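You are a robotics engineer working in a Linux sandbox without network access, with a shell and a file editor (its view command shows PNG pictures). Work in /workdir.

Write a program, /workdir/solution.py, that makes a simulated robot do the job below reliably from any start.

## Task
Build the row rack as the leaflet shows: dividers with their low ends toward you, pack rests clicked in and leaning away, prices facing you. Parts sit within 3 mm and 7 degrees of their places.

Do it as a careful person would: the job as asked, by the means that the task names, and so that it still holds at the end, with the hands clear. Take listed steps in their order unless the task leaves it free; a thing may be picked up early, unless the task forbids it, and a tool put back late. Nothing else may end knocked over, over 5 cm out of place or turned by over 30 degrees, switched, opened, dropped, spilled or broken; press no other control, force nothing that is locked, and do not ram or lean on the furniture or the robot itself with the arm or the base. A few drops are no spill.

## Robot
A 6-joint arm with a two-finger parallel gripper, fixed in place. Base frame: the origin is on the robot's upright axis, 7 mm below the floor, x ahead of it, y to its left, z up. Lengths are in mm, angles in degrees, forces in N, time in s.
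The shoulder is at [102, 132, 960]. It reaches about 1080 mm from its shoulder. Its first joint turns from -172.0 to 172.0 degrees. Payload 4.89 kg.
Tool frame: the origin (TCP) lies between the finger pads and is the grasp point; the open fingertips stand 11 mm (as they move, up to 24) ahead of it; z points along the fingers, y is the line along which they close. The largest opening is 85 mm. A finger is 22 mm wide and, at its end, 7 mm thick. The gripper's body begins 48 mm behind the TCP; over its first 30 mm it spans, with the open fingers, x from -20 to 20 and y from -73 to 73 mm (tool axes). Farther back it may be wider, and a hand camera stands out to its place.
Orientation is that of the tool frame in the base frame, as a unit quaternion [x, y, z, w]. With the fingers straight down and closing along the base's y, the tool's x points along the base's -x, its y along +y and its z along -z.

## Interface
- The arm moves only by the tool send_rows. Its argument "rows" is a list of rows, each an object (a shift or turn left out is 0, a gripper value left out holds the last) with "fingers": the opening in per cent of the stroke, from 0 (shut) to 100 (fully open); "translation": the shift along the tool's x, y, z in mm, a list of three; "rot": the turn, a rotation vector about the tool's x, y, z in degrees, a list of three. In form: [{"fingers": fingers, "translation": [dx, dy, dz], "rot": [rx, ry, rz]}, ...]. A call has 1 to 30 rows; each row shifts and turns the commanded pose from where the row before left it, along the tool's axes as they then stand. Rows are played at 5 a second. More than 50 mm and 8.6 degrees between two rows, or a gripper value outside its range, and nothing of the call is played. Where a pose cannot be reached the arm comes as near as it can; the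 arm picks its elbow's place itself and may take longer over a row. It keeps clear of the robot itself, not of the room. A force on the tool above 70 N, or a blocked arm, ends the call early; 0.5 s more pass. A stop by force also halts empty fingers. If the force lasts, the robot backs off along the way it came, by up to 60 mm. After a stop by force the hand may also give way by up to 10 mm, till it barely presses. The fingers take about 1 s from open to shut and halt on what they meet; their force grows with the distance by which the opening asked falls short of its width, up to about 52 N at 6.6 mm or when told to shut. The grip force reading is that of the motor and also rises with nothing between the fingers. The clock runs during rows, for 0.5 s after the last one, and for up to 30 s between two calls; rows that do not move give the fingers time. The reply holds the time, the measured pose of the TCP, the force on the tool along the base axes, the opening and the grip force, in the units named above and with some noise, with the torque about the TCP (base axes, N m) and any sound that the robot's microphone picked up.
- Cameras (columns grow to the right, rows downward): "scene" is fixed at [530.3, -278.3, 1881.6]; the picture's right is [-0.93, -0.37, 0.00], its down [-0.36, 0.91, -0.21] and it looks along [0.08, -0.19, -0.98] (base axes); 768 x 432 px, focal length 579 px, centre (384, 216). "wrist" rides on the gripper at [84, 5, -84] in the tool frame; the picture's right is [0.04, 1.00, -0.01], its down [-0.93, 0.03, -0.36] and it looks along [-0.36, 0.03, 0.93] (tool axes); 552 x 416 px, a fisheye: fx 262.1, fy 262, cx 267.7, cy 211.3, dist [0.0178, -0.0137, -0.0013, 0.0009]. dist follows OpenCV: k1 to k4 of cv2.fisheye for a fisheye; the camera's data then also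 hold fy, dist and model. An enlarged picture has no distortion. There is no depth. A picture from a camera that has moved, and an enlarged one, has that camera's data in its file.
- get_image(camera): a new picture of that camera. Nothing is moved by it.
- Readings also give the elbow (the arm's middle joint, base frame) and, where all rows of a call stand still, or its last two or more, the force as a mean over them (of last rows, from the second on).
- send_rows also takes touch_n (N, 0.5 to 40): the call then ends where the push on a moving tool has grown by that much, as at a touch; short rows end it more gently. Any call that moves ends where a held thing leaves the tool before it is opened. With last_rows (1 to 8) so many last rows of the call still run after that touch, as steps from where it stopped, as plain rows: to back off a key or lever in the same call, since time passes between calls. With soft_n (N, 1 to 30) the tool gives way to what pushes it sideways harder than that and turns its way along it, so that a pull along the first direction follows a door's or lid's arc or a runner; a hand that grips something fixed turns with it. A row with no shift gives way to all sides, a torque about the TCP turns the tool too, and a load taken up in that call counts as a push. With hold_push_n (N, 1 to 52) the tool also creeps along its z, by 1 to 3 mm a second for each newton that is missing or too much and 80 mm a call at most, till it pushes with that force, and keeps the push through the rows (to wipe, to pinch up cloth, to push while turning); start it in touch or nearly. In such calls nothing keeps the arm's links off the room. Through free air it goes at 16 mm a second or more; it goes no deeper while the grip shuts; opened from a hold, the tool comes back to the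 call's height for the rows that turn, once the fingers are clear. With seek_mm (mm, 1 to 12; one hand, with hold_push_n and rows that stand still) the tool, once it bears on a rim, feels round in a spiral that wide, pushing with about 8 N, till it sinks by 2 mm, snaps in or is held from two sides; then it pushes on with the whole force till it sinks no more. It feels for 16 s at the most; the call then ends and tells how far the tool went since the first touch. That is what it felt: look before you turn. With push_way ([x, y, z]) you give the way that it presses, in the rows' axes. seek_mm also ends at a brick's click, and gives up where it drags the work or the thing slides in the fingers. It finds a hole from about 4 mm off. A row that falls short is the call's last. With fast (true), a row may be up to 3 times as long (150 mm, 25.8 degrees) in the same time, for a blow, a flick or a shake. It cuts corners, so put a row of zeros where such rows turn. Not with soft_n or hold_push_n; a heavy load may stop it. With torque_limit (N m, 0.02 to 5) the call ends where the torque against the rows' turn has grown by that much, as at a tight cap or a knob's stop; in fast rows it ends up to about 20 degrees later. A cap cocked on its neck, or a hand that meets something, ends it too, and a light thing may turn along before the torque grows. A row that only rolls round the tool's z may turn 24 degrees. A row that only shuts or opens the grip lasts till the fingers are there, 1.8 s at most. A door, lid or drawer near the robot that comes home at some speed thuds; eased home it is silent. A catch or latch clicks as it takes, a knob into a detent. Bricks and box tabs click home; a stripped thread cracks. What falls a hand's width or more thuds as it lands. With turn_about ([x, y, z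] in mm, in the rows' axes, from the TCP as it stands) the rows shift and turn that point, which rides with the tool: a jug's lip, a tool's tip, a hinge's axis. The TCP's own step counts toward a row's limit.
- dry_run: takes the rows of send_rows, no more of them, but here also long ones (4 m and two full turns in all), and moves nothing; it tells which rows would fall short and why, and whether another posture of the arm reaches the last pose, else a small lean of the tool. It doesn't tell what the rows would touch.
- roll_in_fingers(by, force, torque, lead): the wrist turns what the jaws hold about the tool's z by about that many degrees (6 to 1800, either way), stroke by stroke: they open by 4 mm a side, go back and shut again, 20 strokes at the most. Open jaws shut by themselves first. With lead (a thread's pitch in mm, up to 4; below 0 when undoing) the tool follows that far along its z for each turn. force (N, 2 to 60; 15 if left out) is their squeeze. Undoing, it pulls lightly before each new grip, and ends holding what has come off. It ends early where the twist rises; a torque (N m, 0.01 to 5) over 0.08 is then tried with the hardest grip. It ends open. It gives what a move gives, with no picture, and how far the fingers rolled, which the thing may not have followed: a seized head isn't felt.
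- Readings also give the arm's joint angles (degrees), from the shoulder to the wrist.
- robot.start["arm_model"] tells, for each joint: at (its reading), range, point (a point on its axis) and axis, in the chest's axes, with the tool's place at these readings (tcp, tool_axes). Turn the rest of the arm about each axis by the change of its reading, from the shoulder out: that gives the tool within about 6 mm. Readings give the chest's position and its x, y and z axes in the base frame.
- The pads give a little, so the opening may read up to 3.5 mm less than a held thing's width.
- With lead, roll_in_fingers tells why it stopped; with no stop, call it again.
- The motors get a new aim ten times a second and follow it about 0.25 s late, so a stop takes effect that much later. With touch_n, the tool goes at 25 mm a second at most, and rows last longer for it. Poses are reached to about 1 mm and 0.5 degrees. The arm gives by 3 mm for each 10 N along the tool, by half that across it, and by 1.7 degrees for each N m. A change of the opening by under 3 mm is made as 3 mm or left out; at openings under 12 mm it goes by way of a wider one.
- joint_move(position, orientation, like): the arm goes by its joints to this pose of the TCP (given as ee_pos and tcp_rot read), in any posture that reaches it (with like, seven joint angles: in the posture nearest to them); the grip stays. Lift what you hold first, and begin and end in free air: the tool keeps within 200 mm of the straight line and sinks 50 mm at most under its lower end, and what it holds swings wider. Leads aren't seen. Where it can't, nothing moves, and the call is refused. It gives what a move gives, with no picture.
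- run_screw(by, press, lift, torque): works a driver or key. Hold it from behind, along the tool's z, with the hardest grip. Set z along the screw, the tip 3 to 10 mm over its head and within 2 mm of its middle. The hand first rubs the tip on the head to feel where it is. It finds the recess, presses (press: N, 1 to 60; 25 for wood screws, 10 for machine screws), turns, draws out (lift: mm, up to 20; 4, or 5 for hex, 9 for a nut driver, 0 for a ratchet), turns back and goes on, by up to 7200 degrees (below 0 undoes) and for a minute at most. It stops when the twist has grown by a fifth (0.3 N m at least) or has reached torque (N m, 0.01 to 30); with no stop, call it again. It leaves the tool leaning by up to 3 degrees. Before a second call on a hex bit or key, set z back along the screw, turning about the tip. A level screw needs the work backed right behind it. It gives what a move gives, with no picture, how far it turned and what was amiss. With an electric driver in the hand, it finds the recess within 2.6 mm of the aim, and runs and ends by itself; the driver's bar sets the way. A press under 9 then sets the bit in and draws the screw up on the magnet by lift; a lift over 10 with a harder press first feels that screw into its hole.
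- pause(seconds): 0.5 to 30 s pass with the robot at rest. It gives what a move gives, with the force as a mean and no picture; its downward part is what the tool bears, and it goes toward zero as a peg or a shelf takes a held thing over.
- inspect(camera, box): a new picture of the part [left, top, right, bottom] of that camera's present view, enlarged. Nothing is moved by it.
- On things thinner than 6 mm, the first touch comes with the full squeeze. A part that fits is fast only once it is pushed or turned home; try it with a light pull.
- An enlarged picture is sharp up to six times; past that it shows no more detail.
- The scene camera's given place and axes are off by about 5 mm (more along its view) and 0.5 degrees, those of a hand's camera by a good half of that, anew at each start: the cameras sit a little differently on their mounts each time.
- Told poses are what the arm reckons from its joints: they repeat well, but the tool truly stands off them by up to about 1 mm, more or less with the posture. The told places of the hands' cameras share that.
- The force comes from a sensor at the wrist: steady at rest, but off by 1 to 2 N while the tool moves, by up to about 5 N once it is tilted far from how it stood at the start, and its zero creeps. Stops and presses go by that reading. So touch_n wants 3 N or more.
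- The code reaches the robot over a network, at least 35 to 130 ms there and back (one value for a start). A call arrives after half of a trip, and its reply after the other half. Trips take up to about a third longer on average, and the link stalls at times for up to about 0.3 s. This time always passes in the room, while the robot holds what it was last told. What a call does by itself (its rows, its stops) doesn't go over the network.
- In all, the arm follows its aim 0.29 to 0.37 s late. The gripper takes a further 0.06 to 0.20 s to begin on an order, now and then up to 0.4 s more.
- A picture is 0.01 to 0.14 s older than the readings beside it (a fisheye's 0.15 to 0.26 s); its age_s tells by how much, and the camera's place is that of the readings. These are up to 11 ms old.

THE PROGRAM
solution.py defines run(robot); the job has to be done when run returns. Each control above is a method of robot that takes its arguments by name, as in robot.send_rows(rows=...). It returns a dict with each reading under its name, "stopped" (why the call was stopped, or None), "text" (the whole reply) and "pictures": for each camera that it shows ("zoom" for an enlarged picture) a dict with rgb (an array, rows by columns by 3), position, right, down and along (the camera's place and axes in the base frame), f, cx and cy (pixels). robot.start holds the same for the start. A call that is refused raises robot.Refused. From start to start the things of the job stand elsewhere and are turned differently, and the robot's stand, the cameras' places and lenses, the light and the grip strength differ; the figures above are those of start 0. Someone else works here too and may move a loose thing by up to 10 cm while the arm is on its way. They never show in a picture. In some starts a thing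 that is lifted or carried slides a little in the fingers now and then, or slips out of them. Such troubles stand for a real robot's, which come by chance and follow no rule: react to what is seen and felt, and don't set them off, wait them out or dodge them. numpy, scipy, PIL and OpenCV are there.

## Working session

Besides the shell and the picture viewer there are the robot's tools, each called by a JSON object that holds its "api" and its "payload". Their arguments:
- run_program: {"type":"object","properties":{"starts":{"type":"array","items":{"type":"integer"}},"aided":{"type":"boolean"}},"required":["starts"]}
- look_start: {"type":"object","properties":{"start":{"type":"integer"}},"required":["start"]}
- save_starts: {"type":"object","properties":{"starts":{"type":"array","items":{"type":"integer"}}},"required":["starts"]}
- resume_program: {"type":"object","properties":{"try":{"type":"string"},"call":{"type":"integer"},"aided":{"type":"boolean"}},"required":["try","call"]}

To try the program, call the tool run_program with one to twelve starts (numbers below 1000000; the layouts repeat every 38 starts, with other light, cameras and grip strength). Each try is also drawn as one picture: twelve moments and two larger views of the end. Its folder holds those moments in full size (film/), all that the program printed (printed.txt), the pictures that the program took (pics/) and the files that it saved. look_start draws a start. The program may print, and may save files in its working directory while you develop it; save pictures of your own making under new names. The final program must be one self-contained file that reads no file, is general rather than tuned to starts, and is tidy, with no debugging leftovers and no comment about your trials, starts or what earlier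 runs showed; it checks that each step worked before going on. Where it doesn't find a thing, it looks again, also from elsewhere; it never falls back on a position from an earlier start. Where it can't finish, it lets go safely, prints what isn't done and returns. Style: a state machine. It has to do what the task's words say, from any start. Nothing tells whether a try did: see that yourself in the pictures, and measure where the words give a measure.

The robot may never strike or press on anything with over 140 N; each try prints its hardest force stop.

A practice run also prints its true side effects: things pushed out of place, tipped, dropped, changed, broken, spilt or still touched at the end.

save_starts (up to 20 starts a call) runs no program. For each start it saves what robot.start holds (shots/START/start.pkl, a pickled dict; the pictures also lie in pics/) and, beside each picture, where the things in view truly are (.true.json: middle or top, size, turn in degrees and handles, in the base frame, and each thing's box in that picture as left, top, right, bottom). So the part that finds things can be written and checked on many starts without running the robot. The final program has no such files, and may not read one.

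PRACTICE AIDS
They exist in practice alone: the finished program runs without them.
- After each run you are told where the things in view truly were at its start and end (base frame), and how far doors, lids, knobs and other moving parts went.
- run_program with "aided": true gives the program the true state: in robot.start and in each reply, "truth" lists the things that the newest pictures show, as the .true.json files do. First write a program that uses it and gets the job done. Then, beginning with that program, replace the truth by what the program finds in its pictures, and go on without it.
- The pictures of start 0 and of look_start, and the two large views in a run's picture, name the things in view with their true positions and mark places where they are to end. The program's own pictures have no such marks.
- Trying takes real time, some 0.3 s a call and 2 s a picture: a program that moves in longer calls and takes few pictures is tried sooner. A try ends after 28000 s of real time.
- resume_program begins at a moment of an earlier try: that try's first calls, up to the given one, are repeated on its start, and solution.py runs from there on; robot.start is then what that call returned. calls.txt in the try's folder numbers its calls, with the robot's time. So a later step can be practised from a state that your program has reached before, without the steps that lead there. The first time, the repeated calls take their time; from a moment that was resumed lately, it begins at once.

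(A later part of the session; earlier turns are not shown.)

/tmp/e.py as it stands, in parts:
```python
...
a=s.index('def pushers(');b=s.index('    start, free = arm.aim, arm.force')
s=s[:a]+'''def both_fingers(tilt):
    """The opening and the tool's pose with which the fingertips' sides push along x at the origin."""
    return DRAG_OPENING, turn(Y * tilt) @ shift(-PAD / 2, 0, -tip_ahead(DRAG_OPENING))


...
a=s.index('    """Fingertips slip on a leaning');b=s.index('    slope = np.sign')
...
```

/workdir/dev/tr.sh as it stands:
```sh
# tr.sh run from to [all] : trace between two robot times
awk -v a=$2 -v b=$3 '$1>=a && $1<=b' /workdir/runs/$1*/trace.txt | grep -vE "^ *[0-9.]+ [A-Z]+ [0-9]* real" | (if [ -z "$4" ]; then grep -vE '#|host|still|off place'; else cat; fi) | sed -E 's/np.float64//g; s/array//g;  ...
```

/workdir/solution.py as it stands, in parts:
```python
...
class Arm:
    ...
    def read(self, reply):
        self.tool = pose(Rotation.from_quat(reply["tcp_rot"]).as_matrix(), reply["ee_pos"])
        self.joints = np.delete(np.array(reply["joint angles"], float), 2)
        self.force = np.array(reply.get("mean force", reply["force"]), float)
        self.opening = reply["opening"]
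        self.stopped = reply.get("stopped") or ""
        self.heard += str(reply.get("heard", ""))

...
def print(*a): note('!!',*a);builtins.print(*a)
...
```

{"api": "run_program", "payload": {"starts": [228001,228004,228008,152032]}}

```text
start 228001: the program ran to its end; ended at 469 s after 329 calls; force stops 0; side effects: none; picture: runs/053_start228001/film.png
truly, at the start (base frame, mm): row divider middle [682.0, 379.0, 792.0], turned -7.0 degrees; row divider middle [676.0, 331.0, 792.0], turned 173.0 degrees; row divider middle [624.0, -95.0, 792.0], turned 173.0 degrees; row divider middle [618.0, -143.0, 792.0], turned 173.0 degrees; price fence middle [553.0, 7.0, 778.0], turned 83.0 degrees; price fence middle [557.0, 252.0, 775.0], turned 98.0 degrees; price fence middle [568.0, 128.0, 778.0], turned 83.0 degrees; pack rest middle [894.0, 386.0, 751.0], turned 176.0 degrees; pack rest middle [800.0, -166.0, 758.0], turned 120.0 degrees; pack rest middle [476.0, -143.0, 756.0], turned 44.0 degrees; row rack parts board middle [679.0, 114.0, 757.0], turned -97.0 degrees
truly, at the end (base frame, mm): row divider middle [682.0, 379.0, 792.0], turned -7.0 degrees; row divider middle [676.0, 331.0, 792.0], turned 173.0 degrees; row divider middle [624.0, -95.0, 792.0], turned 173.0 degrees; row divider middle [618.0, -143.0, 792.0], turned 173.0 degrees; price fence middle [553.0, 7.0, 778.0], turned 83.0 degrees; price fence middle [661.0, 117.0, 782.0], turned -97.0 degrees; price fence middle [568.0, 128.0, 778.0], turned 83.0 degrees; pack rest middle [894.0, 386.0, 751.0], turned 176.0 degrees; pack rest middle [800.0, -166.0, 758.0], turned 120.0 degrees; pack rest middle [476.0, -143.0, 756.0], turned 44.0 degrees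; row rack parts board middle [679.0, 114.0, 757.0], turned -97.0 degrees
PUT: dropped on purpose
Not fitted: pack rest, pack rest, pack rest, divider, divider, divider, divider, fence, fence

start 228004: the program ran to its end; ended at 448 s after 353 calls; force stops 0; side effects: none; picture: runs/053_start228004/film.png
truly, at the start (base frame, mm): row divider middle [722.0, 314.0, 796.0], turned 166.0 degrees; row divider middle [711.0, 268.0, 796.0], turned 166.0 degrees; row divider middle [609.0, -139.0, 796.0], turned 166.0 degrees; row divider middle [598.0, -185.0, 796.0], turned 166.0 degrees; price fence middle [581.0, 84.0, 782.0], turned 76.0 degrees; price fence middle [552.0, -32.0, 782.0], turned 76.0 degrees; price fence middle [610.0, 199.0, 782.0], turned 76.0 degrees; pack rest middle [815.0, 351.0, 761.0], turned -156.0 degrees; pack rest middle [675.0, -209.0, 764.0], turned 158.0 degrees; pack rest middle [514.0, -234.0, 756.0], turned -95.0 degrees; yellow t-shirt middle [689.0, -409.0, 786.0], its own corners (two of the hem, then the upper outer ends) [[610.0, -379.0, 750.0], [703.0, -384.0, 750.0], [681.0, -511.0, 750.0], [651.0, -322.0, 750.0]], the middle of its top edge [758.0, -497.0, 756.0], 17% lying open
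truly, at the end (base frame, mm): row divider middle [722.0, 314.0, 796.0], turned 166.0 degrees; row divider middle [711.0, 268.0, 796.0], turned 166.0 degrees; row divider middle [609.0, -139.0, 796.0], turned 166.0 degrees; row divider middle [598.0, -185.0, 796.0], turned 166.0 degrees; price fence middle [581.0, 84.0, 782.0], turned 76.0 degrees; price fence middle [670.0, 61.0, 786.0], turned -104.0 degrees; price fence middle [610.0, 199.0, 782.0], turned 76.0 degrees; pack rest middle [815.0, 351.0, 761.0], turned -156.0 degrees; pack rest middle [675.0, -209.0, 764.0], turned 158.0 degrees; pack rest middle [514.0, -234.0, 756.0], turned -95.0 degrees
PUT: dropped on purpose
Not fitted: pack rest, pack rest, pack rest, divider, divider, divider, divider, fence, fence

start 228008: the program ran to its end; ended at 496 s after 343 calls; force stops 0; side effects: none; picture: runs/053_start228008/film.png
truly, at the start (base frame, mm): row divider middle [642.0, 459.0, 783.0], turned 2.0 degrees; row divider middle [643.0, 411.0, 783.0], turned -178.0 degrees; row divider middle [655.0, -6.0, 783.0], turned -178.0 degrees; row divider middle [656.0, -53.0, 783.0], turned -178.0 degrees; price fence middle [569.0, 201.0, 769.0], turned 92.0 degrees; price fence middle [557.0, 77.0, 766.0], turned 94.0 degrees; price fence middle [548.0, 311.0, 766.0], turned 92.0 degrees; pack rest middle [699.0, 524.0, 748.0], turned 125.0 degrees; pack rest middle [753.0, -102.0, 748.0], turned -88.0 degrees; pack rest middle [525.0, -90.0, 747.0], turned -161.0 degrees; row rack parts board middle [678.0, 204.0, 748.0], turned -88.0 degrees; row rack base middle [711.0, 205.0, 753.0], turned -88.0 degrees
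truly, at the end (base frame, mm): row divider middle [642.0, 459.0, 783.0], turned 2.0 degrees; row divider middle [643.0, 411.0, 783.0], turned -178.0 degrees; row divider middle [655.0, -6.0, 783.0], turned -178.0 degrees; row divider middle [656.0, -53.0, 783.0], turned -178.0 degrees; price fence middle [657.0, 304.0, 773.0], turned -88.0 degrees; price fence middle [557.0, 77.0, 766.0], turned 94.0 degrees; price fence middle [548.0, 311.0, 766.0], turned 92.0 degrees; pack rest middle [699.0, 524.0, 748.0], turned 125.0 degrees; pack rest middle [753.0, -102.0, 748.0], turned -88.0 degrees; pack rest middle [525.0, -90.0, 747.0], turned -161.0 degrees; stand pillar middle [571.0, -244.0, 745.0], turned -176.0 degrees; row rack parts board middle [678.0, 204.0, 748.0], turned -88.0 degrees
PUT: dropped on purpose
PUT: the place has been moved
Not fitted: pack rest, pack rest, pack rest, divider, divider, divider, divider, fence, fence

start 152032: the program ran to its end; ended at 440 s after 317 calls; force stops 0; side effects: none; picture: runs/053_start152032/film.png
truly, at the start (base frame, mm): row divider middle [797.0, -60.0, 779.0], turned 141.0 degrees; row divider middle [768.0, -96.0, 779.0], turned 141.0 degrees; row divider middle [512.0, -414.0, 779.0], turned 141.0 degrees; row divider middle [483.0, -450.0, 779.0], turned 141.0 degrees; price fence middle [579.0, -205.0, 766.0], turned 51.0 degrees; price fence middle [506.0, -296.0, 766.0], turned 51.0 degrees; price fence middle [652.0, -115.0, 766.0], turned 51.0 degrees; pack rest middle [931.0, -78.0, 740.0], turned -115.0 degrees; pack rest middle [536.0, -510.0, 748.0], turned -36.0 degrees; pack rest middle [339.0, -326.0, 740.0], turned -96.0 degrees; row rack parts board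 middle [662.0, -272.0, 745.0], turned -129.0 degrees; row rack base middle [687.0, -293.0, 750.0], turned -129.0 degrees
truly, at the end (base frame, mm): row divider middle [797.0, -60.0, 779.0], turned 141.0 degrees; row divider middle [768.0, -96.0, 779.0], turned 141.0 degrees; row divider middle [512.0, -414.0, 779.0], turned 141.0 degrees; row divider middle [483.0, -450.0, 779.0], turned 141.0 degrees; price fence middle [579.0, -205.0, 766.0], turned 51.0 degrees; price fence middle [648.0, -261.0, 769.0], turned -129.0 degrees; price fence middle [652.0, -115.0, 766.0], turned 51.0 degrees; pack rest middle [931.0, -78.0, 740.0], turned -115.0 degrees; pack rest middle [536.0, -510.0, 748.0], turned -36.0 degrees; pack rest middle [339.0, -326.0, 740.0], turned -96.0 degrees; row rack parts board middle [662.0, -272.0, 745.0], turned -129.0 degrees; row rack base middle [687.0, -293.0, 750.0], turned -129.0 degrees; yellow t-shirt middle [468.0, -696.0, 770.0], its own corners (two of the hem, then the upper outer ends) [[408.0, -636.0, 735.0], [490.0, -679.0, 735.0], [417.0, -785.0, 734.0], [469.0, -602.0, 734.0]], the middle of its top edge [493.0, -805.0, 740.0], 17% lying open
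PUT: dropped on purpose
Not fitted: pack rest, pack rest, pack rest, divider, divider, divider, divider, fence, fence
```

```bash
cd /workdir; for r in 228001 228004 228008 152032; do echo == $r; grep -B3 -E "PLAN|SHOVE|DROP" runs/053_start$r/trace.txt | grep -E "match|SHOVE|DROP|  drag" | sed -E 's/np.float64//g; s/array//g; s/vs guess.*//; s/ +/ /g' | cut -c1-140; grep -E "  drag|  plan" runs/053_start$r/trace.txt| sed -E 's/np.float64//g; s/array//g; s/vs guess.*//; s/ +/ /g' | cut -c1-140; done
```

```text
== 228001
 182.6 match 0.94 [59, 60, 61] [-121.6 -171.7 -17.8 -0.1 -0.1 14.9] 
 204.6 DROP at [-121.5 -163.4 11.6 2.5 20. -163.9]
 278.5 match 0.86 [75, 76, 77] [-116. -174.4 -11.5 108. 1.3 0.6] 
 278.5 drag (5, ([-115.6, -196. , 12.1]), ([-115.6, -216. , 2. ]), (-0.0)) 9.0s
 278.5 SHOVE 8 real 465
 309.6 match 0.87 [78, 79, 80] [-115.1 -185.1 -21.5 1.5 130.1 -123. ] 
 338.1 match 0.86 [81, 82, 83] [-116. -194.8 -24.3 0.5 -129.5 123.6] 
 368.1 match 0.96 [84, 85, 86] [-116.5 -217. -24.4 0. -128.7 125.3] 
 182.6 plan 0 grip 12 w 4 cost 0 tilt 0 -> home [ 0. -53. -10.] tilt 0 1.0s
 278.5 drag (5, ([-115.6, -196. , 12.1]), ([-115.6, -216. , 2. ]), (-0.0)) 9.0s
 309.6 drag (3, ([-115.1, -207.7, 6.6]), ([-115.1, -217.7, 2. ]), (-0.0)) 6.6s
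 338.1 drag (6, ([-116.2, -217.5, 2. ]), ([-116.2, -242.5, 2. ]), (-0.0)) 6.8s
 368.1 plan 7 grip 404 w 45 cost 80 tilt 48 -> stop [-144. -146. 30.] tilt 42 0.9s
 413.8 plan 6 grip 0 w 4 cost 0 tilt 42 -> home [ 0. -53. -10.] tilt 48 0.7s
== 228004
 183.7 match 0.93 [59, 60, 61] [ 120.1 -142.1 -14.3 0.2 -0.2 -0.1] 
 205.7 DROP at [ 120. -167.6 14.7 -0.1 -22.2 178.3]
 277.8 match 0.89 [75, 76, 77] [ 119.3 -167.2 -9.9 109.8 -0. -0.3] 
 277.8 drag (5, ([ 119.2, -188.1, 13.8]), ([ 119.2, -208.1, 2.5]), (0.0)) 12.0s
 277.8 SHOVE 8 real 480
 309.1 match 0.93 [78, 79, 80] [ 119.1 -180.6 -23.9 0.5 -126.5 127.6] 
 336.3 match 0.88 [81, 82, 83] [ 119.2 -199.4 -25.1 0.5 -126. 128.2] 
 183.7 plan 0 grip 12 w 4 cost 0 tilt 0 -> home [ 0. -52. -10.] tilt 0 1.0s
 277.8 drag (5, ([ 119.2, -188.1, 13.8]), ([ 119.2, -208.1, 2.5]), (0.0)) 12.0s
 309.1 drag (5, ([ 119.1, -202.8, 2.5]), ([ 119.1, -222.8, 2.5]), (0.0)) 6.9s
 336.3 plan 28 grip 405 w 44 cost 80 tilt 32 -> stop [ 141. -143. 29.] tilt 58 0.9s
 393.7 plan 6 grip 0 w 4 cost 0 tilt 42 -> home [ 0. -52. -10.] tilt 48 0.7s
== 228008
 185.4 match 0.94 [59, 60, 61] [ 0.5 -142.1 -14.7 0.1 0. 0. ] 
 205.3 DROP at [ 0.3 -198.9 14.6 -0.3 21.8 178.5]
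 278.0 match 0.84 [75, 76, 77] [ 0.9 -209.7 -24.8 -71.5 0.4 0.1] 
 278.0 drag (5, ([ 1. , -188.7, 13.9]), ([ 1. , -208.7, 2.6]), (-0.0)) 14.2s
 278.0 SHOVE 7 real 477
 314.0 match 0.97 [78, 79, 80] [ 0.7 -224. -23. -0.4 -129.5 -124.8] 
 343.4 match 0.94 [81, 82, 83] [ -0.2 -242. -24.8 1.1 126. 128.4] 
 185.4 plan 0 grip 12 w 4 cost 0 tilt 0 -> home [-100. -51. -10.] tilt 0 0.8s
 278.0 drag (5, ([ 1. , -188.7, 13.9]), ([ 1. , -208.7, 2.6]), (-0.0)) 14.2s
 314.0 drag (5, ([ 0.7, -202. , 2.6]), ([ 0.7, -222. , 2.6]), (-0.0)) 7.0s
 343.4 plan 25 grip 487 w 44 cost 80 tilt 16 -> stop [ 22. -142. 29.] tilt 74 1.9s
 436.1 plan 11 grip 130 w 4 cost 8 tilt 75 -> home [-100. -51. -10.] tilt 16 0.7s
== 152032
 180.8 match 0.95 [59, 60, 61] [ 116.4 -138.4 -14.3 1.1 -0.1 -0. ] 
 198.2 DROP at [ 115.7 -162.7 14.7 0.1 23.9 -178.2]
 270.2 match 0.92 [75, 76, 77] [ 121. -212.1 -23.3 -78.8 -2.9 1.7] 
 270.2 drag (4, ([ 119.9, -191.7, 12.2]), ([ 119.9, -206.7, 3.2]), (0.0)) 9.0s
 270.2 SHOVE 8 real 448
 304.3 match 0.92 [78, 79, 80] [ 119.2 -177.2 -24. 0.9 -127.9 126.3] 
 332.6 match 0.90 [81, 82, 83] [ 119. -195.5 -24.7 0.5 -126. 127.9] 
 180.8 plan 0 grip 12 w 4 cost 0 tilt 1 -> home [ 0. -50. -10.] tilt 0 0.8s
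 270.2 drag (4, ([ 119.9, -191.7, 12.2]), ([ 119.9, -206.7, 3.2]), (0.0)) 9.0s
 304.3 drag (5, ([ 119.3, -199. , 3.1]), ([ 119.3, -219. , 3.2]), (0.0)) 7.9s
 332.6 plan 13 grip 394 w 43 cost 80 tilt 40 -> stop [ 94. -139. 28.] tilt 50 0.9s
 380.8 plan 12 grip 0 w 4 cost 0 tilt 43 -> home [ 0. -50. -10.] tilt 48 0.7s
```

```bash
cd /workdir && cat src/*.py > solution.py && cp -r src dev/src054 && python - <<'EOF'
import ast,re,collections
s=open('solution.py').read();t=ast.parse(s)
words=collections.Counter(re.findall(r'\w+',s))
names=[n.name for n in ast.walk(t) if isinstance(n,(ast.FunctionDef,ast.ClassDef))]+[n.id for n in ast.walk(t) if isinstance(n,ast.Name) and isinstance(n.ctx,ast.Store)]
print([n for n in set(names) if words[n]<2], max(map(len,s.split('\n'))), len(s.split('\n')))
EOF
sed -n 1,40p solution.py; sed -n '/^def both_fingers/,/^def hemmed_in/p' solution.py; grep -nE "open\(|pickle|truth" solution.py
```

```text
['shove', 'plan', 'locate', 'stock', 'finish', 'rethink', 'judge', 'withdraw'] 120 2389
"""Builds the row rack as its leaflet shows: pack rests, then dividers, then price fences.

Things are found by fitting edge models to pictures from several sides, and all else on the table is mapped by stereo.
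Each part is measured, taken, lowered into its hole by touch and measured again; a part that is lost is looked for.
The state machine that does so is the class Builder at the end of the file.
"""
import collections
import contextlib
import enum
import functools
import heapq
import itertools

import cv2
import numpy as np
from scipy import ndimage
from scipy.optimize import least_squares
from scipy.spatial import ConvexHull, KDTree
from scipy.spatial.transform import Rotation

X, Y, Z = np.eye(3)


class Trouble(Exception):
    """A step did not work out."""


class Blocked(Trouble):
    """No grip gets a part home from where it is."""


class Stuck(Trouble):
    """There is no clear way for the arm."""


class Dropped(Trouble):
    """The part is no longer between the fingers."""


class Lost(Trouble):
def both_fingers(tilt):
    """The opening and the tool's pose with which the fingertips' sides push along x at the origin."""
    return DRAG_OPENING, turn(Y * tilt) @ shift(-PAD / 2, 0, -tip_ahead(DRAG_OPENING))


def one_finger(opening):
    """The same for the back of one finger, which fits a narrower gap."""
    return opening, shift(-opening / 2 - 5, 0, -tip_ahead(opening)) @ turn(Z * 90)


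def pushes(arm, terrain, faces, offset, styles):
    """The ways in which the fingers can come down beside one of some points and push it on by an offset."""
    way = unit(offset)
    for face, (opening, pusher), flip in itertools.product(faces, styles, (180, 0)):
        tool = frame(way, unit(way * way[2] - Z), face - RUN_UP * way) @ pusher @ turn(Z * flip)
        if can_press(arm, terrain, np.array([tool, shift(*offset + 80 * Z) @ tool]), opening).all():
            yield Push(tool, opening, offset)


def push_along(mover, push, newtons):
    """Lowers the fingertips beside a thing and pushes it on; gives the shift that they made it go."""
    arm, (tool, opening, offset), way = mover.arm, push, unit(push.offset)
    mover.travel([shift(z=HOVER + 20) @ tool], opening)
    start, free = arm.aim, arm.force
    if arm.line(tool, 4, touch_n=4):
        arm.ease(free)
        if gap(arm.tool, tool)[0] > 2.5:
            arm.line(start)
            raise Trouble("the fingertips met something on the way down")
        arm.nudge(0.7 * Z)
    arm.nudge(offset + (RUN_UP + 1) * way, 3, touch_n=newtons)
    gone = (arm.tool - tool)[:3, 3] @ way - RUN_UP
    arm.nudge(-8 * way)
    arm.nudge((HOVER + 20) * Z)
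    arm.settle_aim()
    return shift(*gone * way)


def plan_shove(arm, world, part, track):
    """Fingertips slip on a plate that they drag downhill; for such a track, a push off its prop, or else None."""
    slope = np.sign(part.T[2, 1]) * part.T[:3, 1] * (1, 1, 0)
    way, terrain = unit(slope), world.terrain(but=part)
    if part.kind.name == "pack rest" or slope @ way < SLIPPERY or (track[-1] - track[0])[:3, 3] @ way < 4:
        return None
    centre, points = apply(part.T, part.kind.centre), apply(part.T, part.kind.bulk)
    above, along = terrain.above(points), (points - centre) @ way
    ground = np.where(above > -LEDGE, points[:, 2] - above, -np.inf)
    in_line = np.abs((points - centre) @ np.cross(Z, way)) < 18
    edge = np.array([*(centre + along[in_line].min() * way)[:2], ground.max() + 1.3])
    offset = (along[ground > ground.max() - LEDGE].max() - along.min() + 8) * way
    stroke = np.array([shift(*share * offset + RUN_UP * way) for share in (0, 0.5, 1)])
    styles = [both_fingers(0), both_fingers(-20), one_finger(60), one_finger(80)]
    return next((push for push in pushes(arm, terrain, [edge], offset, styles)
                 if can_press(arm, terrain, stroke @ push.tool, push.opening).all()), None)


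def hemmed_in(world, part):
```

{"api": "run_program", "payload": {"starts": [228012,228013,228014,228015,228016,228017,228018,228019,228020,228021,228022,228023]}}

```text
start 228012: the program ran to its end; ended at 1104 s after 680 calls; force stops 0; side effects: none; picture: runs/054_start228012/film.png
truly, at the start (base frame, mm): row divider middle [812.0, -167.0, 786.0], turned 146.0 degrees; row divider middle [784.0, -208.0, 786.0], turned 146.0 degrees; row divider middle [541.0, -567.0, 786.0], turned 146.0 degrees; row divider middle [513.0, -608.0, 786.0], turned 146.0 degrees; price fence middle [593.0, -341.0, 772.0], turned 56.0 degrees; price fence middle [524.0, -443.0, 772.0], turned 56.0 degrees; price fence middle [662.0, -239.0, 772.0], turned 56.0 degrees; pack rest middle [981.0, -203.0, 749.0], turned 34.0 degrees; pack rest middle [644.0, -725.0, 753.0], turned -59.0 degrees; pack rest middle [402.0, -616.0, 745.0], turned -142.0 degrees
truly, at the end (base frame, mm): row divider middle [808.0, -295.0, 790.0], turned -34.0 degrees; row divider middle [688.0, -471.0, 790.0], turned -34.0 degrees; row divider middle [630.0, -557.0, 790.0], turned -34.0 degrees; row divider middle [747.0, -384.0, 790.0], turned -34.0 degrees; price fence middle [731.0, -308.0, 776.0], turned -124.0 degrees; price fence middle [671.0, -394.0, 776.0], turned -124.0 degrees; price fence middle [613.0, -480.0, 776.0], turned -124.0 degrees; pack rest middle [673.0, -521.0, 795.0], turned -124.0 degrees; pack rest middle [732.0, -435.0, 795.0], turned -124.0 degrees; pack rest middle [791.0, -348.0, 795.0], turned -124.0 degrees
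The rack is built.

start 228013: the program ran to its end; ended at 1060 s after 714 calls; force stops 0; side effects: none; picture: runs/054_start228013/film.png
truly, at the start (base frame, mm): row divider middle [722.0, 211.0, 793.0], turned 166.0 degrees; row divider middle [710.0, 162.0, 793.0], turned 166.0 degrees; row divider middle [603.0, -262.0, 793.0], turned 166.0 degrees; row divider middle [590.0, -310.0, 793.0], turned 166.0 degrees; price fence middle [574.0, -29.0, 779.0], turned 76.0 degrees; price fence middle [544.0, -150.0, 779.0], turned 76.0 degrees; price fence middle [605.0, 91.0, 779.0], turned 76.0 degrees; pack rest middle [930.0, 207.0, 755.0], turned 46.0 degrees; pack rest middle [700.0, -374.0, 760.0], turned -77.0 degrees; pack rest middle [452.0, -275.0, 756.0], turned 20.0 degrees
truly, at the end (base frame, mm): row divider middle [760.0, 87.0, 797.0], turned -14.0 degrees; row divider middle [735.0, -14.0, 797.0], turned -14.0 degrees; row divider middle [683.0, -220.0, 797.0], turned -14.0 degrees; row divider middle [708.0, -119.0, 797.0], turned -14.0 degrees; price fence middle [691.0, 49.0, 783.0], turned -104.0 degrees; price fence middle [665.0, -52.0, 783.0], turned -104.0 degrees; price fence middle [641.0, -155.0, 783.0], turned -104.0 degrees; pack rest middle [762.0, 32.0, 802.0], turned -104.0 degrees; pack rest middle [737.0, -70.0, 802.0], turned -102.0 degrees; pack rest middle [711.0, -173.0, 802.0], turned -104.0 degrees
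PUT: the part slipped out of the fingers
PUT: the part slipped out of the fingers
PUT: the part slipped out of the fingers
PUT: the fence did not go in
The rack is built.

start 228014: the program ran to its end; ended at 1027 s after 675 calls; force stops 0; side effects: none; picture: runs/054_start228014/film.png
truly, at the start (base frame, mm): row divider middle [634.0, 417.0, 786.0], turned 178.0 degrees; row divider middle [632.0, 369.0, 786.0], turned -2.0 degrees; row divider middle [619.0, -58.0, 786.0], turned 178.0 degrees; row divider middle [617.0, -106.0, 786.0], turned 178.0 degrees; price fence middle [524.0, 170.0, 769.0], turned 81.0 degrees; price fence middle [539.0, 37.0, 772.0], turned 88.0 degrees; price fence middle [547.0, 279.0, 772.0], turned 88.0 degrees; pack rest middle [779.0, 437.0, 754.0], turned -91.0 degrees; pack rest middle [739.0, -132.0, 754.0], turned 67.0 degrees; pack rest middle [630.0, -174.0, 749.0], turned -120.0 degrees
truly, at the end (base frame, mm): row divider middle [697.0, 307.0, 790.0], turned -2.0 degrees; row divider middle [694.0, 204.0, 790.0], turned -2.0 degrees; row divider middle [688.0, -1.0, 790.0], turned -2.0 degrees; row divider middle [691.0, 102.0, 790.0], turned -2.0 degrees; price fence middle [639.0, 258.0, 776.0], turned -92.0 degrees; price fence middle [637.0, 155.0, 776.0], turned -92.0 degrees; price fence middle [633.0, 52.0, 776.0], turned -92.0 degrees; pack rest middle [705.0, 50.0, 794.0], turned -92.0 degrees; pack rest middle [711.0, 255.0, 794.0], turned -92.0 degrees; pack rest middle [708.0, 153.0, 794.0], turned -92.0 degrees
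The rack is built.

start 228015: the program ran to its end; ended at 927 s after 669 calls; force stops 0; side effects: none; picture: runs/054_start228015/film.png
truly, at the start (base frame, mm): row divider middle [502.0, 608.0, 780.0], turned -168.0 degrees; row divider middle [511.0, 561.0, 780.0], turned -168.0 degrees; row divider middle [597.0, 143.0, 780.0], turned -168.0 degrees; row divider middle [607.0, 95.0, 780.0], turned -168.0 degrees; price fence middle [449.0, 454.0, 766.0], turned -78.0 degrees; price fence middle [498.0, 217.0, 766.0], turned 102.0 degrees; price fence middle [473.0, 335.0, 766.0], turned -78.0 degrees; pack rest middle [614.0, 677.0, 745.0], turned 23.0 degrees; pack rest middle [685.0, 141.0, 748.0], turned 9.0 degrees; pack rest middle [491.0, 8.0, 744.0], turned -5.0 degrees; row rack parts board middle [583.0, 358.0, 745.0], turned -78.0 degrees; row rack base middle [616.0, 365.0, 750.0], turned -78.0 degrees
truly, at the end (base frame, mm): row divider middle [587.0, 518.0, 784.0], turned 12.0 degrees; row divider middle [608.0, 417.0, 784.0], turned 12.0 degrees; row divider middle [651.0, 214.0, 784.0], turned 12.0 degrees; row divider middle [630.0, 313.0, 784.0], turned 12.0 degrees; price fence middle [543.0, 455.0, 770.0], turned -78.0 degrees; price fence middle [564.0, 354.0, 770.0], turned -78.0 degrees; price fence middle [585.0, 254.0, 770.0], turned -78.0 degrees; pack rest middle [613.0, 469.0, 788.0], turned -78.0 degrees; pack rest middle [634.0, 368.0, 788.0], turned -78.0 degrees; pack rest middle [655.0, 268.0, 788.0], turned -78.0 degrees
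The rack is built.

start 228016: the program ran to its end; ended at 1225 s after 752 calls; force stops 0; side effects: none; picture: runs/054_start228016/film.png
truly, at the start (base frame, mm): row divider middle [816.0, -244.0, 791.0], turned 138.0 degrees; row divider middle [785.0, -279.0, 791.0], turned 138.0 degrees; row divider middle [507.0, -585.0, 791.0], turned 138.0 degrees; row divider middle [476.0, -620.0, 791.0], turned 138.0 degrees; price fence middle [675.0, -302.0, 774.0], turned -134.0 degrees; price fence middle [580.0, -353.0, 774.0], turned 33.0 degrees; price fence middle [508.0, -466.0, 777.0], turned 48.0 degrees; pack rest middle [957.0, -296.0, 755.0], turned -125.0 degrees; pack rest middle [535.0, -732.0, 757.0], turned -165.0 degrees; pack rest middle [368.0, -592.0, 756.0], turned 75.0 degrees; row rack parts board middle [667.0, -451.0, 756.0], turned -132.0 degrees
truly, at the end (base frame, mm): row divider middle [793.0, -365.0, 794.0], turned -42.0 degrees; row divider middle [727.0, -439.0, 794.0], turned -42.0 degrees; row divider middle [595.0, -585.0, 794.0], turned -42.0 degrees; row divider middle [660.0, -513.0, 794.0], turned -42.0 degrees; price fence middle [720.0, -366.0, 781.0], turned -132.0 degrees; price fence middle [653.0, -440.0, 781.0], turned -132.0 degrees; price fence middle [587.0, -513.0, 781.0], turned -132.0 degrees; pack rest middle [771.0, -412.0, 799.0], turned -132.0 degrees; pack rest middle [705.0, -486.0, 799.0], turned -132.0 degrees; pack rest middle [638.0, -560.0, 799.0], turned -132.0 degrees
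PUT: the pack rest did not go in
PUT: the part slipped out of the fingers
The rack is built.

start 228017: the program ran to its end; ended at 1020 s after 657 calls; force stops 0; side effects: none; picture: runs/054_start228017/film.png
truly, at the start (base frame, mm): row divider middle [595.0, 364.0, 787.0], turned -176.0 degrees; row divider middle [599.0, 315.0, 787.0], turned -176.0 degrees; row divider middle [629.0, -118.0, 787.0], turned -176.0 degrees; row divider middle [632.0, -167.0, 787.0], turned -176.0 degrees; price fence middle [521.0, 216.0, 773.0], turned -86.0 degrees; price fence middle [538.0, -30.0, 773.0], turned 94.0 degrees; price fence middle [530.0, 93.0, 773.0], turned -86.0 degrees; pack rest middle [651.0, 437.0, 746.0], turned 106.0 degrees; pack rest middle [831.0, -156.0, 751.0], turned -73.0 degrees; pack rest middle [619.0, -217.0, 752.0], turned 98.0 degrees; yellow t-shirt middle [788.0, -342.0, 776.0], its own corners (two of the hem, then the upper outer ends) [[704.0, -338.0, 740.0], [793.0, -314.0, 740.0], [812.0, -442.0, 739.0], [725.0, -272.0, 740.0]], the middle of its top edge [881.0, -405.0, 745.0], 17% lying open
truly, at the end (base frame, mm): row divider middle [669.0, 261.0, 791.0], turned 4.0 degrees; row divider middle [677.0, 155.0, 791.0], turned 4.0 degrees; row divider middle [692.0, -53.0, 791.0], turned 5.0 degrees; row divider middle [685.0, 51.0, 791.0], turned 4.0 degrees; price fence middle [615.0, 203.0, 777.0], turned -86.0 degrees; price fence middle [622.0, 99.0, 777.0], turned -86.0 degrees; price fence middle [632.0, -5.0, 777.0], turned -86.0 degrees; pack rest middle [696.0, 104.0, 796.0], turned -85.0 degrees; pack rest middle [688.0, 209.0, 796.0], turned -86.0 degrees; pack rest middle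 [704.0, 0.0, 796.0], turned -86.0 degrees
The rack is built.

start 228018: the program ran to its end; ended at 982 s after 658 calls; force stops 0; side effects: none; picture: runs/054_start228018/film.png
truly, at the start (base frame, mm): row divider middle [777.0, -296.0, 784.0], turned -52.0 degrees; row divider middle [740.0, -326.0, 784.0], turned -52.0 degrees; row divider middle [413.0, -581.0, 784.0], turned -52.0 degrees; row divider middle [375.0, -609.0, 784.0], turned -52.0 degrees; price fence middle [527.0, -390.0, 770.0], turned -142.0 degrees; price fence middle [435.0, -462.0, 770.0], turned -142.0 degrees; price fence middle [620.0, -317.0, 770.0], turned -142.0 degrees; pack rest middle [892.0, -437.0, 749.0], turned -146.0 degrees; pack rest middle [441.0, -785.0, 744.0], turned -111.0 degrees; pack rest middle [279.0, -521.0, 749.0], turned 47.0 degrees; thumb nut middle [594.0, -402.0, 753.0], turned -149.0 degrees; row rack parts board middle [594.0, -476.0, 749.0], turned -142.0 degrees; thumb nut middle [404.0, -520.0, 760.0], turned -179.0 degrees; row rack base middle [629.0, -499.0, 754.0], turned -142.0 degrees
truly, at the end (base frame, mm): row divider middle [750.0, -409.0, 787.0], turned -52.0 degrees; row divider middle [671.0, -471.0, 787.0], turned -52.0 degrees; row divider middle [513.0, -594.0, 787.0], turned -52.0 degrees; row divider middle [593.0, -532.0, 787.0], turned -52.0 degrees; price fence middle [676.0, -397.0, 774.0], turned -142.0 degrees; price fence middle [598.0, -458.0, 774.0], turned -142.0 degrees; price fence middle [519.0, -520.0, 774.0], turned -142.0 degrees; pack rest middle [641.0, -514.0, 792.0], turned -142.0 degrees; pack rest middle [719.0, -452.0, 792.0], turned -142.0 degrees; pack rest middle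 [562.0, -575.0, 792.0], turned -142.0 degrees
The rack is built.

start 228019: the program ran to its end; ended at 1160 s after 780 calls; force stops 0; side effects: none; picture: runs/054_start228019/film.png
truly, at the start (base frame, mm): row divider middle [653.0, 301.0, 789.0], turned 180.0 degrees; row divider middle [653.0, 254.0, 789.0], turned 180.0 degrees; row divider middle [652.0, -159.0, 789.0], turned 180.0 degrees; row divider middle [652.0, -206.0, 789.0], turned 180.0 degrees; price fence middle [573.0, 48.0, 775.0], turned 90.0 degrees; price fence middle [555.0, -69.0, 772.0], turned 90.0 degrees; price fence middle [555.0, 167.0, 772.0], turned 92.0 degrees; pack rest middle [813.0, 290.0, 757.0], turned -167.0 degrees; pack rest middle [850.0, -243.0, 749.0], turned 9.0 degrees; pack rest middle [464.0, -227.0, 749.0], turned -76.0 degrees; row rack parts board middle [681.0, 47.0, 754.0], turned -90.0 degrees; row rack base middle [714.0, 47.0, 759.0], turned -90.0 degrees; glue stick middle [526.0, -333.0, 754.0], turned 63.0 degrees; stand pillar middle [435.0, -272.0, 751.0], turned -129.0 degrees; yellow t-shirt middle [794.0, -405.0, 779.0], its own corners (two of the hem, then the upper outer ends) [[710.0, -395.0, 744.0], [801.0, -377.0, 744.0], [810.0, -506.0, 743.0], [736.0, -330.0, 744.0]], the middle of its top edge [882.0, -474.0, 749.0], 17% lying open
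truly, at the end (base frame, mm): row divider middle [717.0, 198.0, 792.0], turned 0.0 degrees; row divider middle [717.0, 97.0, 792.0], turned 0.0 degrees; row divider middle [717.0, -102.0, 792.0], turned 0.0 degrees; row divider middle [717.0, -4.0, 792.0], turned 0.0 degrees; price fence middle [663.0, 148.0, 779.0], turned -90.0 degrees; price fence middle [663.0, 47.0, 779.0], turned -90.0 degrees; price fence middle [662.0, -52.0, 779.0], turned -90.0 degrees; pack rest middle [732.0, 47.0, 797.0], turned -90.0 degrees; pack rest middle [732.0, -52.0, 797.0], turned -90.0 degrees; pack rest middle [733.0, 147.0, 797.0], turned -90.0 degrees; stand pillar middle [435.0, -272.0, 751.0], turned -129.0 degrees; glue stick middle [526.0, -333.0, 754.0], turned 63.0 degrees; row rack parts board middle [681.0, 47.0, 754.0], turned -90.0 degrees; row rack base middle [713.0, 47.0, 759.0], turned -90.0 degrees
PUT: as the part sits in the fingers, the wrist would meet the table
PUT: as the part sits in the fingers, the wrist would meet the table
PUT: as the part sits in the fingers, the wrist would meet the table
PUT: as the part sits in the fingers, the wrist would meet the table
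PUT: as the part sits in the fingers, the wrist would meet the table
The rack is built.

start 228020: the program ran to its end; ended at 1111 s after 713 calls; force stops 0; side effects: none; picture: runs/054_start228020/film.png
truly, at the start (base frame, mm): row divider middle [921.0, -196.0, 779.0], turned 136.0 degrees; row divider middle [887.0, -231.0, 779.0], turned 136.0 degrees; row divider middle [589.0, -545.0, 779.0], turned 136.0 degrees; row divider middle [556.0, -580.0, 779.0], turned 136.0 degrees; price fence middle [678.0, -330.0, 765.0], turned 46.0 degrees; price fence middle [763.0, -241.0, 765.0], turned 46.0 degrees; price fence middle [593.0, -420.0, 765.0], turned 46.0 degrees; pack rest middle [1013.0, -169.0, 738.0], turned 134.0 degrees; pack rest middle [670.0, -602.0, 754.0], turned 92.0 degrees; pack rest middle [436.0, -499.0, 742.0], turned 130.0 degrees
truly, at the end (base frame, mm): row divider middle [896.0, -320.0, 783.0], turned -44.0 degrees; row divider middle [752.0, -472.0, 783.0], turned -43.0 degrees; row divider middle [679.0, -549.0, 783.0], turned -44.0 degrees; row divider middle [825.0, -396.0, 783.0], turned -44.0 degrees; price fence middle [818.0, -320.0, 769.0], turned -133.0 degrees; price fence middle [747.0, -396.0, 769.0], turned -134.0 degrees; price fence middle [675.0, -470.0, 769.0], turned -134.0 degrees; pack rest middle [871.0, -370.0, 788.0], turned -133.0 degrees; pack rest middle [727.0, -521.0, 788.0], turned -134.0 degrees; pack rest middle [799.0, -446.0, 788.0], turned -134.0 degrees
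PUT: the divider did not go in
PUT: the fence did not go in
The rack is built.

start 228021: the program ran to its end; ended at 1237 s after 762 calls; force stops 0; side effects: none; picture: runs/054_start228021/film.png
truly, at the start (base frame, mm): row divider middle [831.0, -165.0, 792.0], turned 146.0 degrees; row divider middle [804.0, -204.0, 792.0], turned 146.0 degrees; row divider middle [571.0, -546.0, 792.0], turned 146.0 degrees; row divider middle [544.0, -584.0, 792.0], turned 146.0 degrees; price fence middle [621.0, -330.0, 778.0], turned 56.0 degrees; price fence middle [555.0, -427.0, 778.0], turned 55.0 degrees; price fence middle [679.0, -222.0, 775.0], turned 54.0 degrees; pack rest middle [913.0, -153.0, 757.0], turned -164.0 degrees; pack rest middle [691.0, -678.0, 761.0], turned -152.0 degrees; pack rest middle [406.0, -532.0, 752.0], turned -14.0 degrees; row rack parts board middle [711.0, -391.0, 758.0], turned -124.0 degrees
truly, at the end (base frame, mm): row divider middle [825.0, -288.0, 796.0], turned -34.0 degrees; row divider middle [770.0, -369.0, 796.0], turned -34.0 degrees; row divider middle [658.0, -534.0, 796.0], turned -34.0 degrees; row divider middle [712.0, -455.0, 796.0], turned -34.0 degrees; price fence middle [752.0, -299.0, 782.0], turned -124.0 degrees; price fence middle [695.0, -381.0, 782.0], turned -124.0 degrees; price fence middle [640.0, -463.0, 782.0], turned -124.0 degrees; pack rest middle [753.0, -420.0, 800.0], turned -125.0 degrees; pack rest middle [697.0, -502.0, 800.0], turned -124.0 degrees; pack rest middle [809.0, -338.0, 800.0], turned -125.0 degrees; glue shelf middle [483.0, -37.0, 755.0], turned -144.0 degrees
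PUT: the part slipped out of the fingers
PUT: the pack rest did not go in
The rack is built.

start 228022: the program ran to its end; ended at 1111 s after 709 calls; force stops 0; side effects: none; picture: runs/054_start228022/film.png
truly, at the start (base frame, mm): row divider middle [807.0, -65.0, 786.0], turned 142.0 degrees; row divider middle [778.0, -102.0, 786.0], turned 142.0 degrees; row divider middle [521.0, -428.0, 786.0], turned 142.0 degrees; row divider middle [492.0, -465.0, 786.0], turned 142.0 degrees; price fence middle [587.0, -215.0, 772.0], turned 52.0 degrees; price fence middle [514.0, -308.0, 772.0], turned 52.0 degrees; price fence middle [659.0, -123.0, 772.0], turned 52.0 degrees; pack rest middle [953.0, -107.0, 751.0], turned 76.0 degrees; pack rest middle [637.0, -622.0, 746.0], turned 152.0 degrees; pack rest middle [422.0, -486.0, 750.0], turned 179.0 degrees
truly, at the end (base frame, mm): row divider middle [792.0, -188.0, 789.0], turned -38.0 degrees; row divider middle [730.0, -266.0, 789.0], turned -38.0 degrees; row divider middle [607.0, -424.0, 789.0], turned -38.0 degrees; row divider middle [669.0, -344.0, 789.0], turned -38.0 degrees; price fence middle [719.0, -193.0, 776.0], turned -128.0 degrees; price fence middle [658.0, -271.0, 776.0], turned -128.0 degrees; price fence middle [596.0, -349.0, 776.0], turned -128.0 degrees; pack rest middle [774.0, -236.0, 794.0], turned -128.0 degrees; pack rest middle [712.0, -314.0, 794.0], turned -128.0 degrees; pack rest middle [651.0, -393.0, 794.0], turned -128.0 degrees
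The rack is built.

start 228023: the program ran to its end; ended at 1011 s after 657 calls; force stops 0; side effects: none; picture: runs/054_start228023/film.png
truly, at the start (base frame, mm): row divider middle [745.0, 429.0, 795.0], turned 169.0 degrees; row divider middle [736.0, 383.0, 795.0], turned 169.0 degrees; row divider middle [660.0, -23.0, 795.0], turned 169.0 degrees; row divider middle [651.0, -69.0, 795.0], turned 169.0 degrees; price fence middle [585.0, 88.0, 779.0], turned 78.0 degrees; price fence middle [598.0, 183.0, 779.0], turned 71.0 degrees; price fence middle [641.0, 310.0, 781.0], turned 79.0 degrees; pack rest middle [900.0, 427.0, 764.0], turned 56.0 degrees; pack rest middle [816.0, -254.0, 755.0], turned 22.0 degrees; pack rest middle [418.0, -242.0, 771.0], turned 49.0 degrees; stand plinth middle [472.0, -286.0, 806.0], turned 58.0 degrees
truly, at the end (base frame, mm): row divider middle [789.0, 315.0, 799.0], turned -11.0 degrees; row divider middle [771.0, 219.0, 799.0], turned -11.0 degrees; row divider middle [751.0, 118.0, 799.0], turned -11.0 degrees; row divider middle [733.0, 20.0, 799.0], turned -11.0 degrees; price fence middle [727.0, 277.0, 785.0], turned -101.0 degrees; price fence middle [709.0, 178.0, 785.0], turned -101.0 degrees; price fence middle [689.0, 81.0, 785.0], turned -101.0 degrees; pack rest middle [757.0, 68.0, 803.0], turned -101.0 degrees; pack rest middle [794.0, 264.0, 803.0], turned -101.0 degrees; pack rest middle [776.0, 166.0, 803.0], turned -101.0 degrees; stand plinth middle [472.0, -286.0, 806.0], turned 58.0 degrees; glue shelf middle [393.0, 267.0, 759.0], turned 160.0 degrees; row rack parts board middle [725.0, 175.0, 761.0], turned -101.0 degrees; row rack base middle [758.0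, 169.0, 765.0], turned -101.0 degrees; glue stick middle [598.0, -413.0, 760.0], turned 66.0 degrees
The rack is built.
```

```bash
cd /workdir && cat dev/ends.py && python dev/ends.py 054 && cat > /tmp/chk.py <<'EOF'
import numpy as np,itertools
D={12:([808,-295,688,-471,630,-557,747,-384],[731,-308,671,-394,613,-480],[673,-521,732,-435,791,-348],-124),
13:([760,87,735,-14,683,-220,708,-119],[691,49,665,-52,641,-155],[762,32,737,-70,711,-173],-104),
14:([697,307,694,204,688,-1,691,102],[639,258,637,155,633,52],[705,50,711,255,708,153],-92),
15:([587,518,608,417,651,214,630,313],[543,455,564,354,585,254],[613,469,634,368,655,268],-78),
16:([793,-365,727,-439,595,-585,660,-513],[720,-366,653,-440,587,-513],[771,-412,705,-486,638,-560],-132),
17:([669,261,677,155,692,-53,685,51],[615,203,622,99,632,-5],[696,104,688,209,704,0],-86),
18:([750,-409,671,-471,513,-594,593,-532],[676,-397,598,-458,519,-520],[641,-514,719,-452,562,-575],-142),
19:([717,198,717,97,717,-102,717,-4],[663,148,663,47,662,-52],[732,47,732,-52,733,147],-90),
20:([896,-320,752,-472,679,-549,825,-396],[818,-320,747,-396,675,-470],[871,-370,727,-521,799,-446],-134),
21:([825,-288,770,-369,658,-534,712,-455],[752,-299,695,-381,640,-463],[753,-420,697,-502,809,-338],-124),
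22:([792,-188,730,-266,607,-424,669,-344],[719,-193,658,-271,596,-349],[774,-236,712,-314,651,-393],-128),
23:([789,315,771,219,751,118,733,20],[727,277,709,178,689,81],[757,68,794,264,776,166],-101)}
P=101.15
M=np.array([(i-1.5)*P+3.25j for i in range(4)]+[(i-1)*P-51.75j for i in range(3)]+[(i-1)*P+18.5j for i in range(3)])
for k,(*g,yaw) in D.items():
    z=np.concatenate([np.sort_complex((np.array(a[::2])+1j*np.array(a[1::2]))/np.exp(1j*np.radians(yaw))) for a in g])
    A=np.c_[M,np.ones(10)];c=np.linalg.lstsq(A,z,rcond=None)[0]
    print(k,'scale %.3f yaw off %.1f worst %.1f mm'%(abs(c[0]),np.angle(c[0],deg=True),abs(A@c-z).max()))
EOF
python /tmp/chk.py; cat src/*.py | cmp - solution.py && cmp solution.py runs/054_start228012/solution.py && echo same
```

```text
import sys,glob,cv2,numpy as np
exec(open('/workdir/dev/lib.py').read())
ims=[]
for d in sorted(glob.glob(f'/workdir/runs/{sys.argv[1]}_*')):
    im=cv2.imread(sorted(glob.glob(d+'/film/*.png'))[-1])
    print(d,im.shape)
    ims.append(im)
    cv2.putText(im,d.split('start')[1],(5,25),0,.8,(0,255,255),2)
mont(ims,'/tmp/m.png',3)
/workdir/runs/054_start228012 (400, 640, 3)
/workdir/runs/054_start228013 (400, 640, 3)
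/workdir/runs/054_start228014 (400, 640, 3)
/workdir/runs/054_start228015 (400, 640, 3)
/workdir/runs/054_start228016 (400, 640, 3)
/workdir/runs/054_start228017 (400, 640, 3)
/workdir/runs/054_start228018 (400, 640, 3)
/workdir/runs/054_start228019 (400, 640, 3)
/workdir/runs/054_start228020 (400, 640, 3)
/workdir/runs/054_start228021 (400, 640, 3)
/workdir/runs/054_start228022 (400, 640, 3)
/workdir/runs/054_start228023 (400, 640, 3)
12 scale 1.039 yaw off -0.3 worst 1.7 mm
13 scale 1.044 yaw off -0.0 worst 1.5 mm
14 scale 1.016 yaw off 0.3 worst 0.8 mm
15 scale 1.021 yaw off -0.2 worst 2.0 mm
16 scale 0.979 yaw off -0.0 worst 1.4 mm
17 scale 1.036 yaw off 0.3 worst 1.5 mm
18 scale 0.989 yaw off 0.0 worst 1.0 mm
19 scale 0.988 yaw off -0.1 worst 1.4 mm
20 scale 1.034 yaw off 0.4 worst 1.3 mm
21 scale 0.984 yaw off -0.2 worst 2.5 mm
22 scale 0.986 yaw off -0.2 worst 1.4 mm
23 scale 0.989 yaw off 0.2 worst 1.6 mm
same
```

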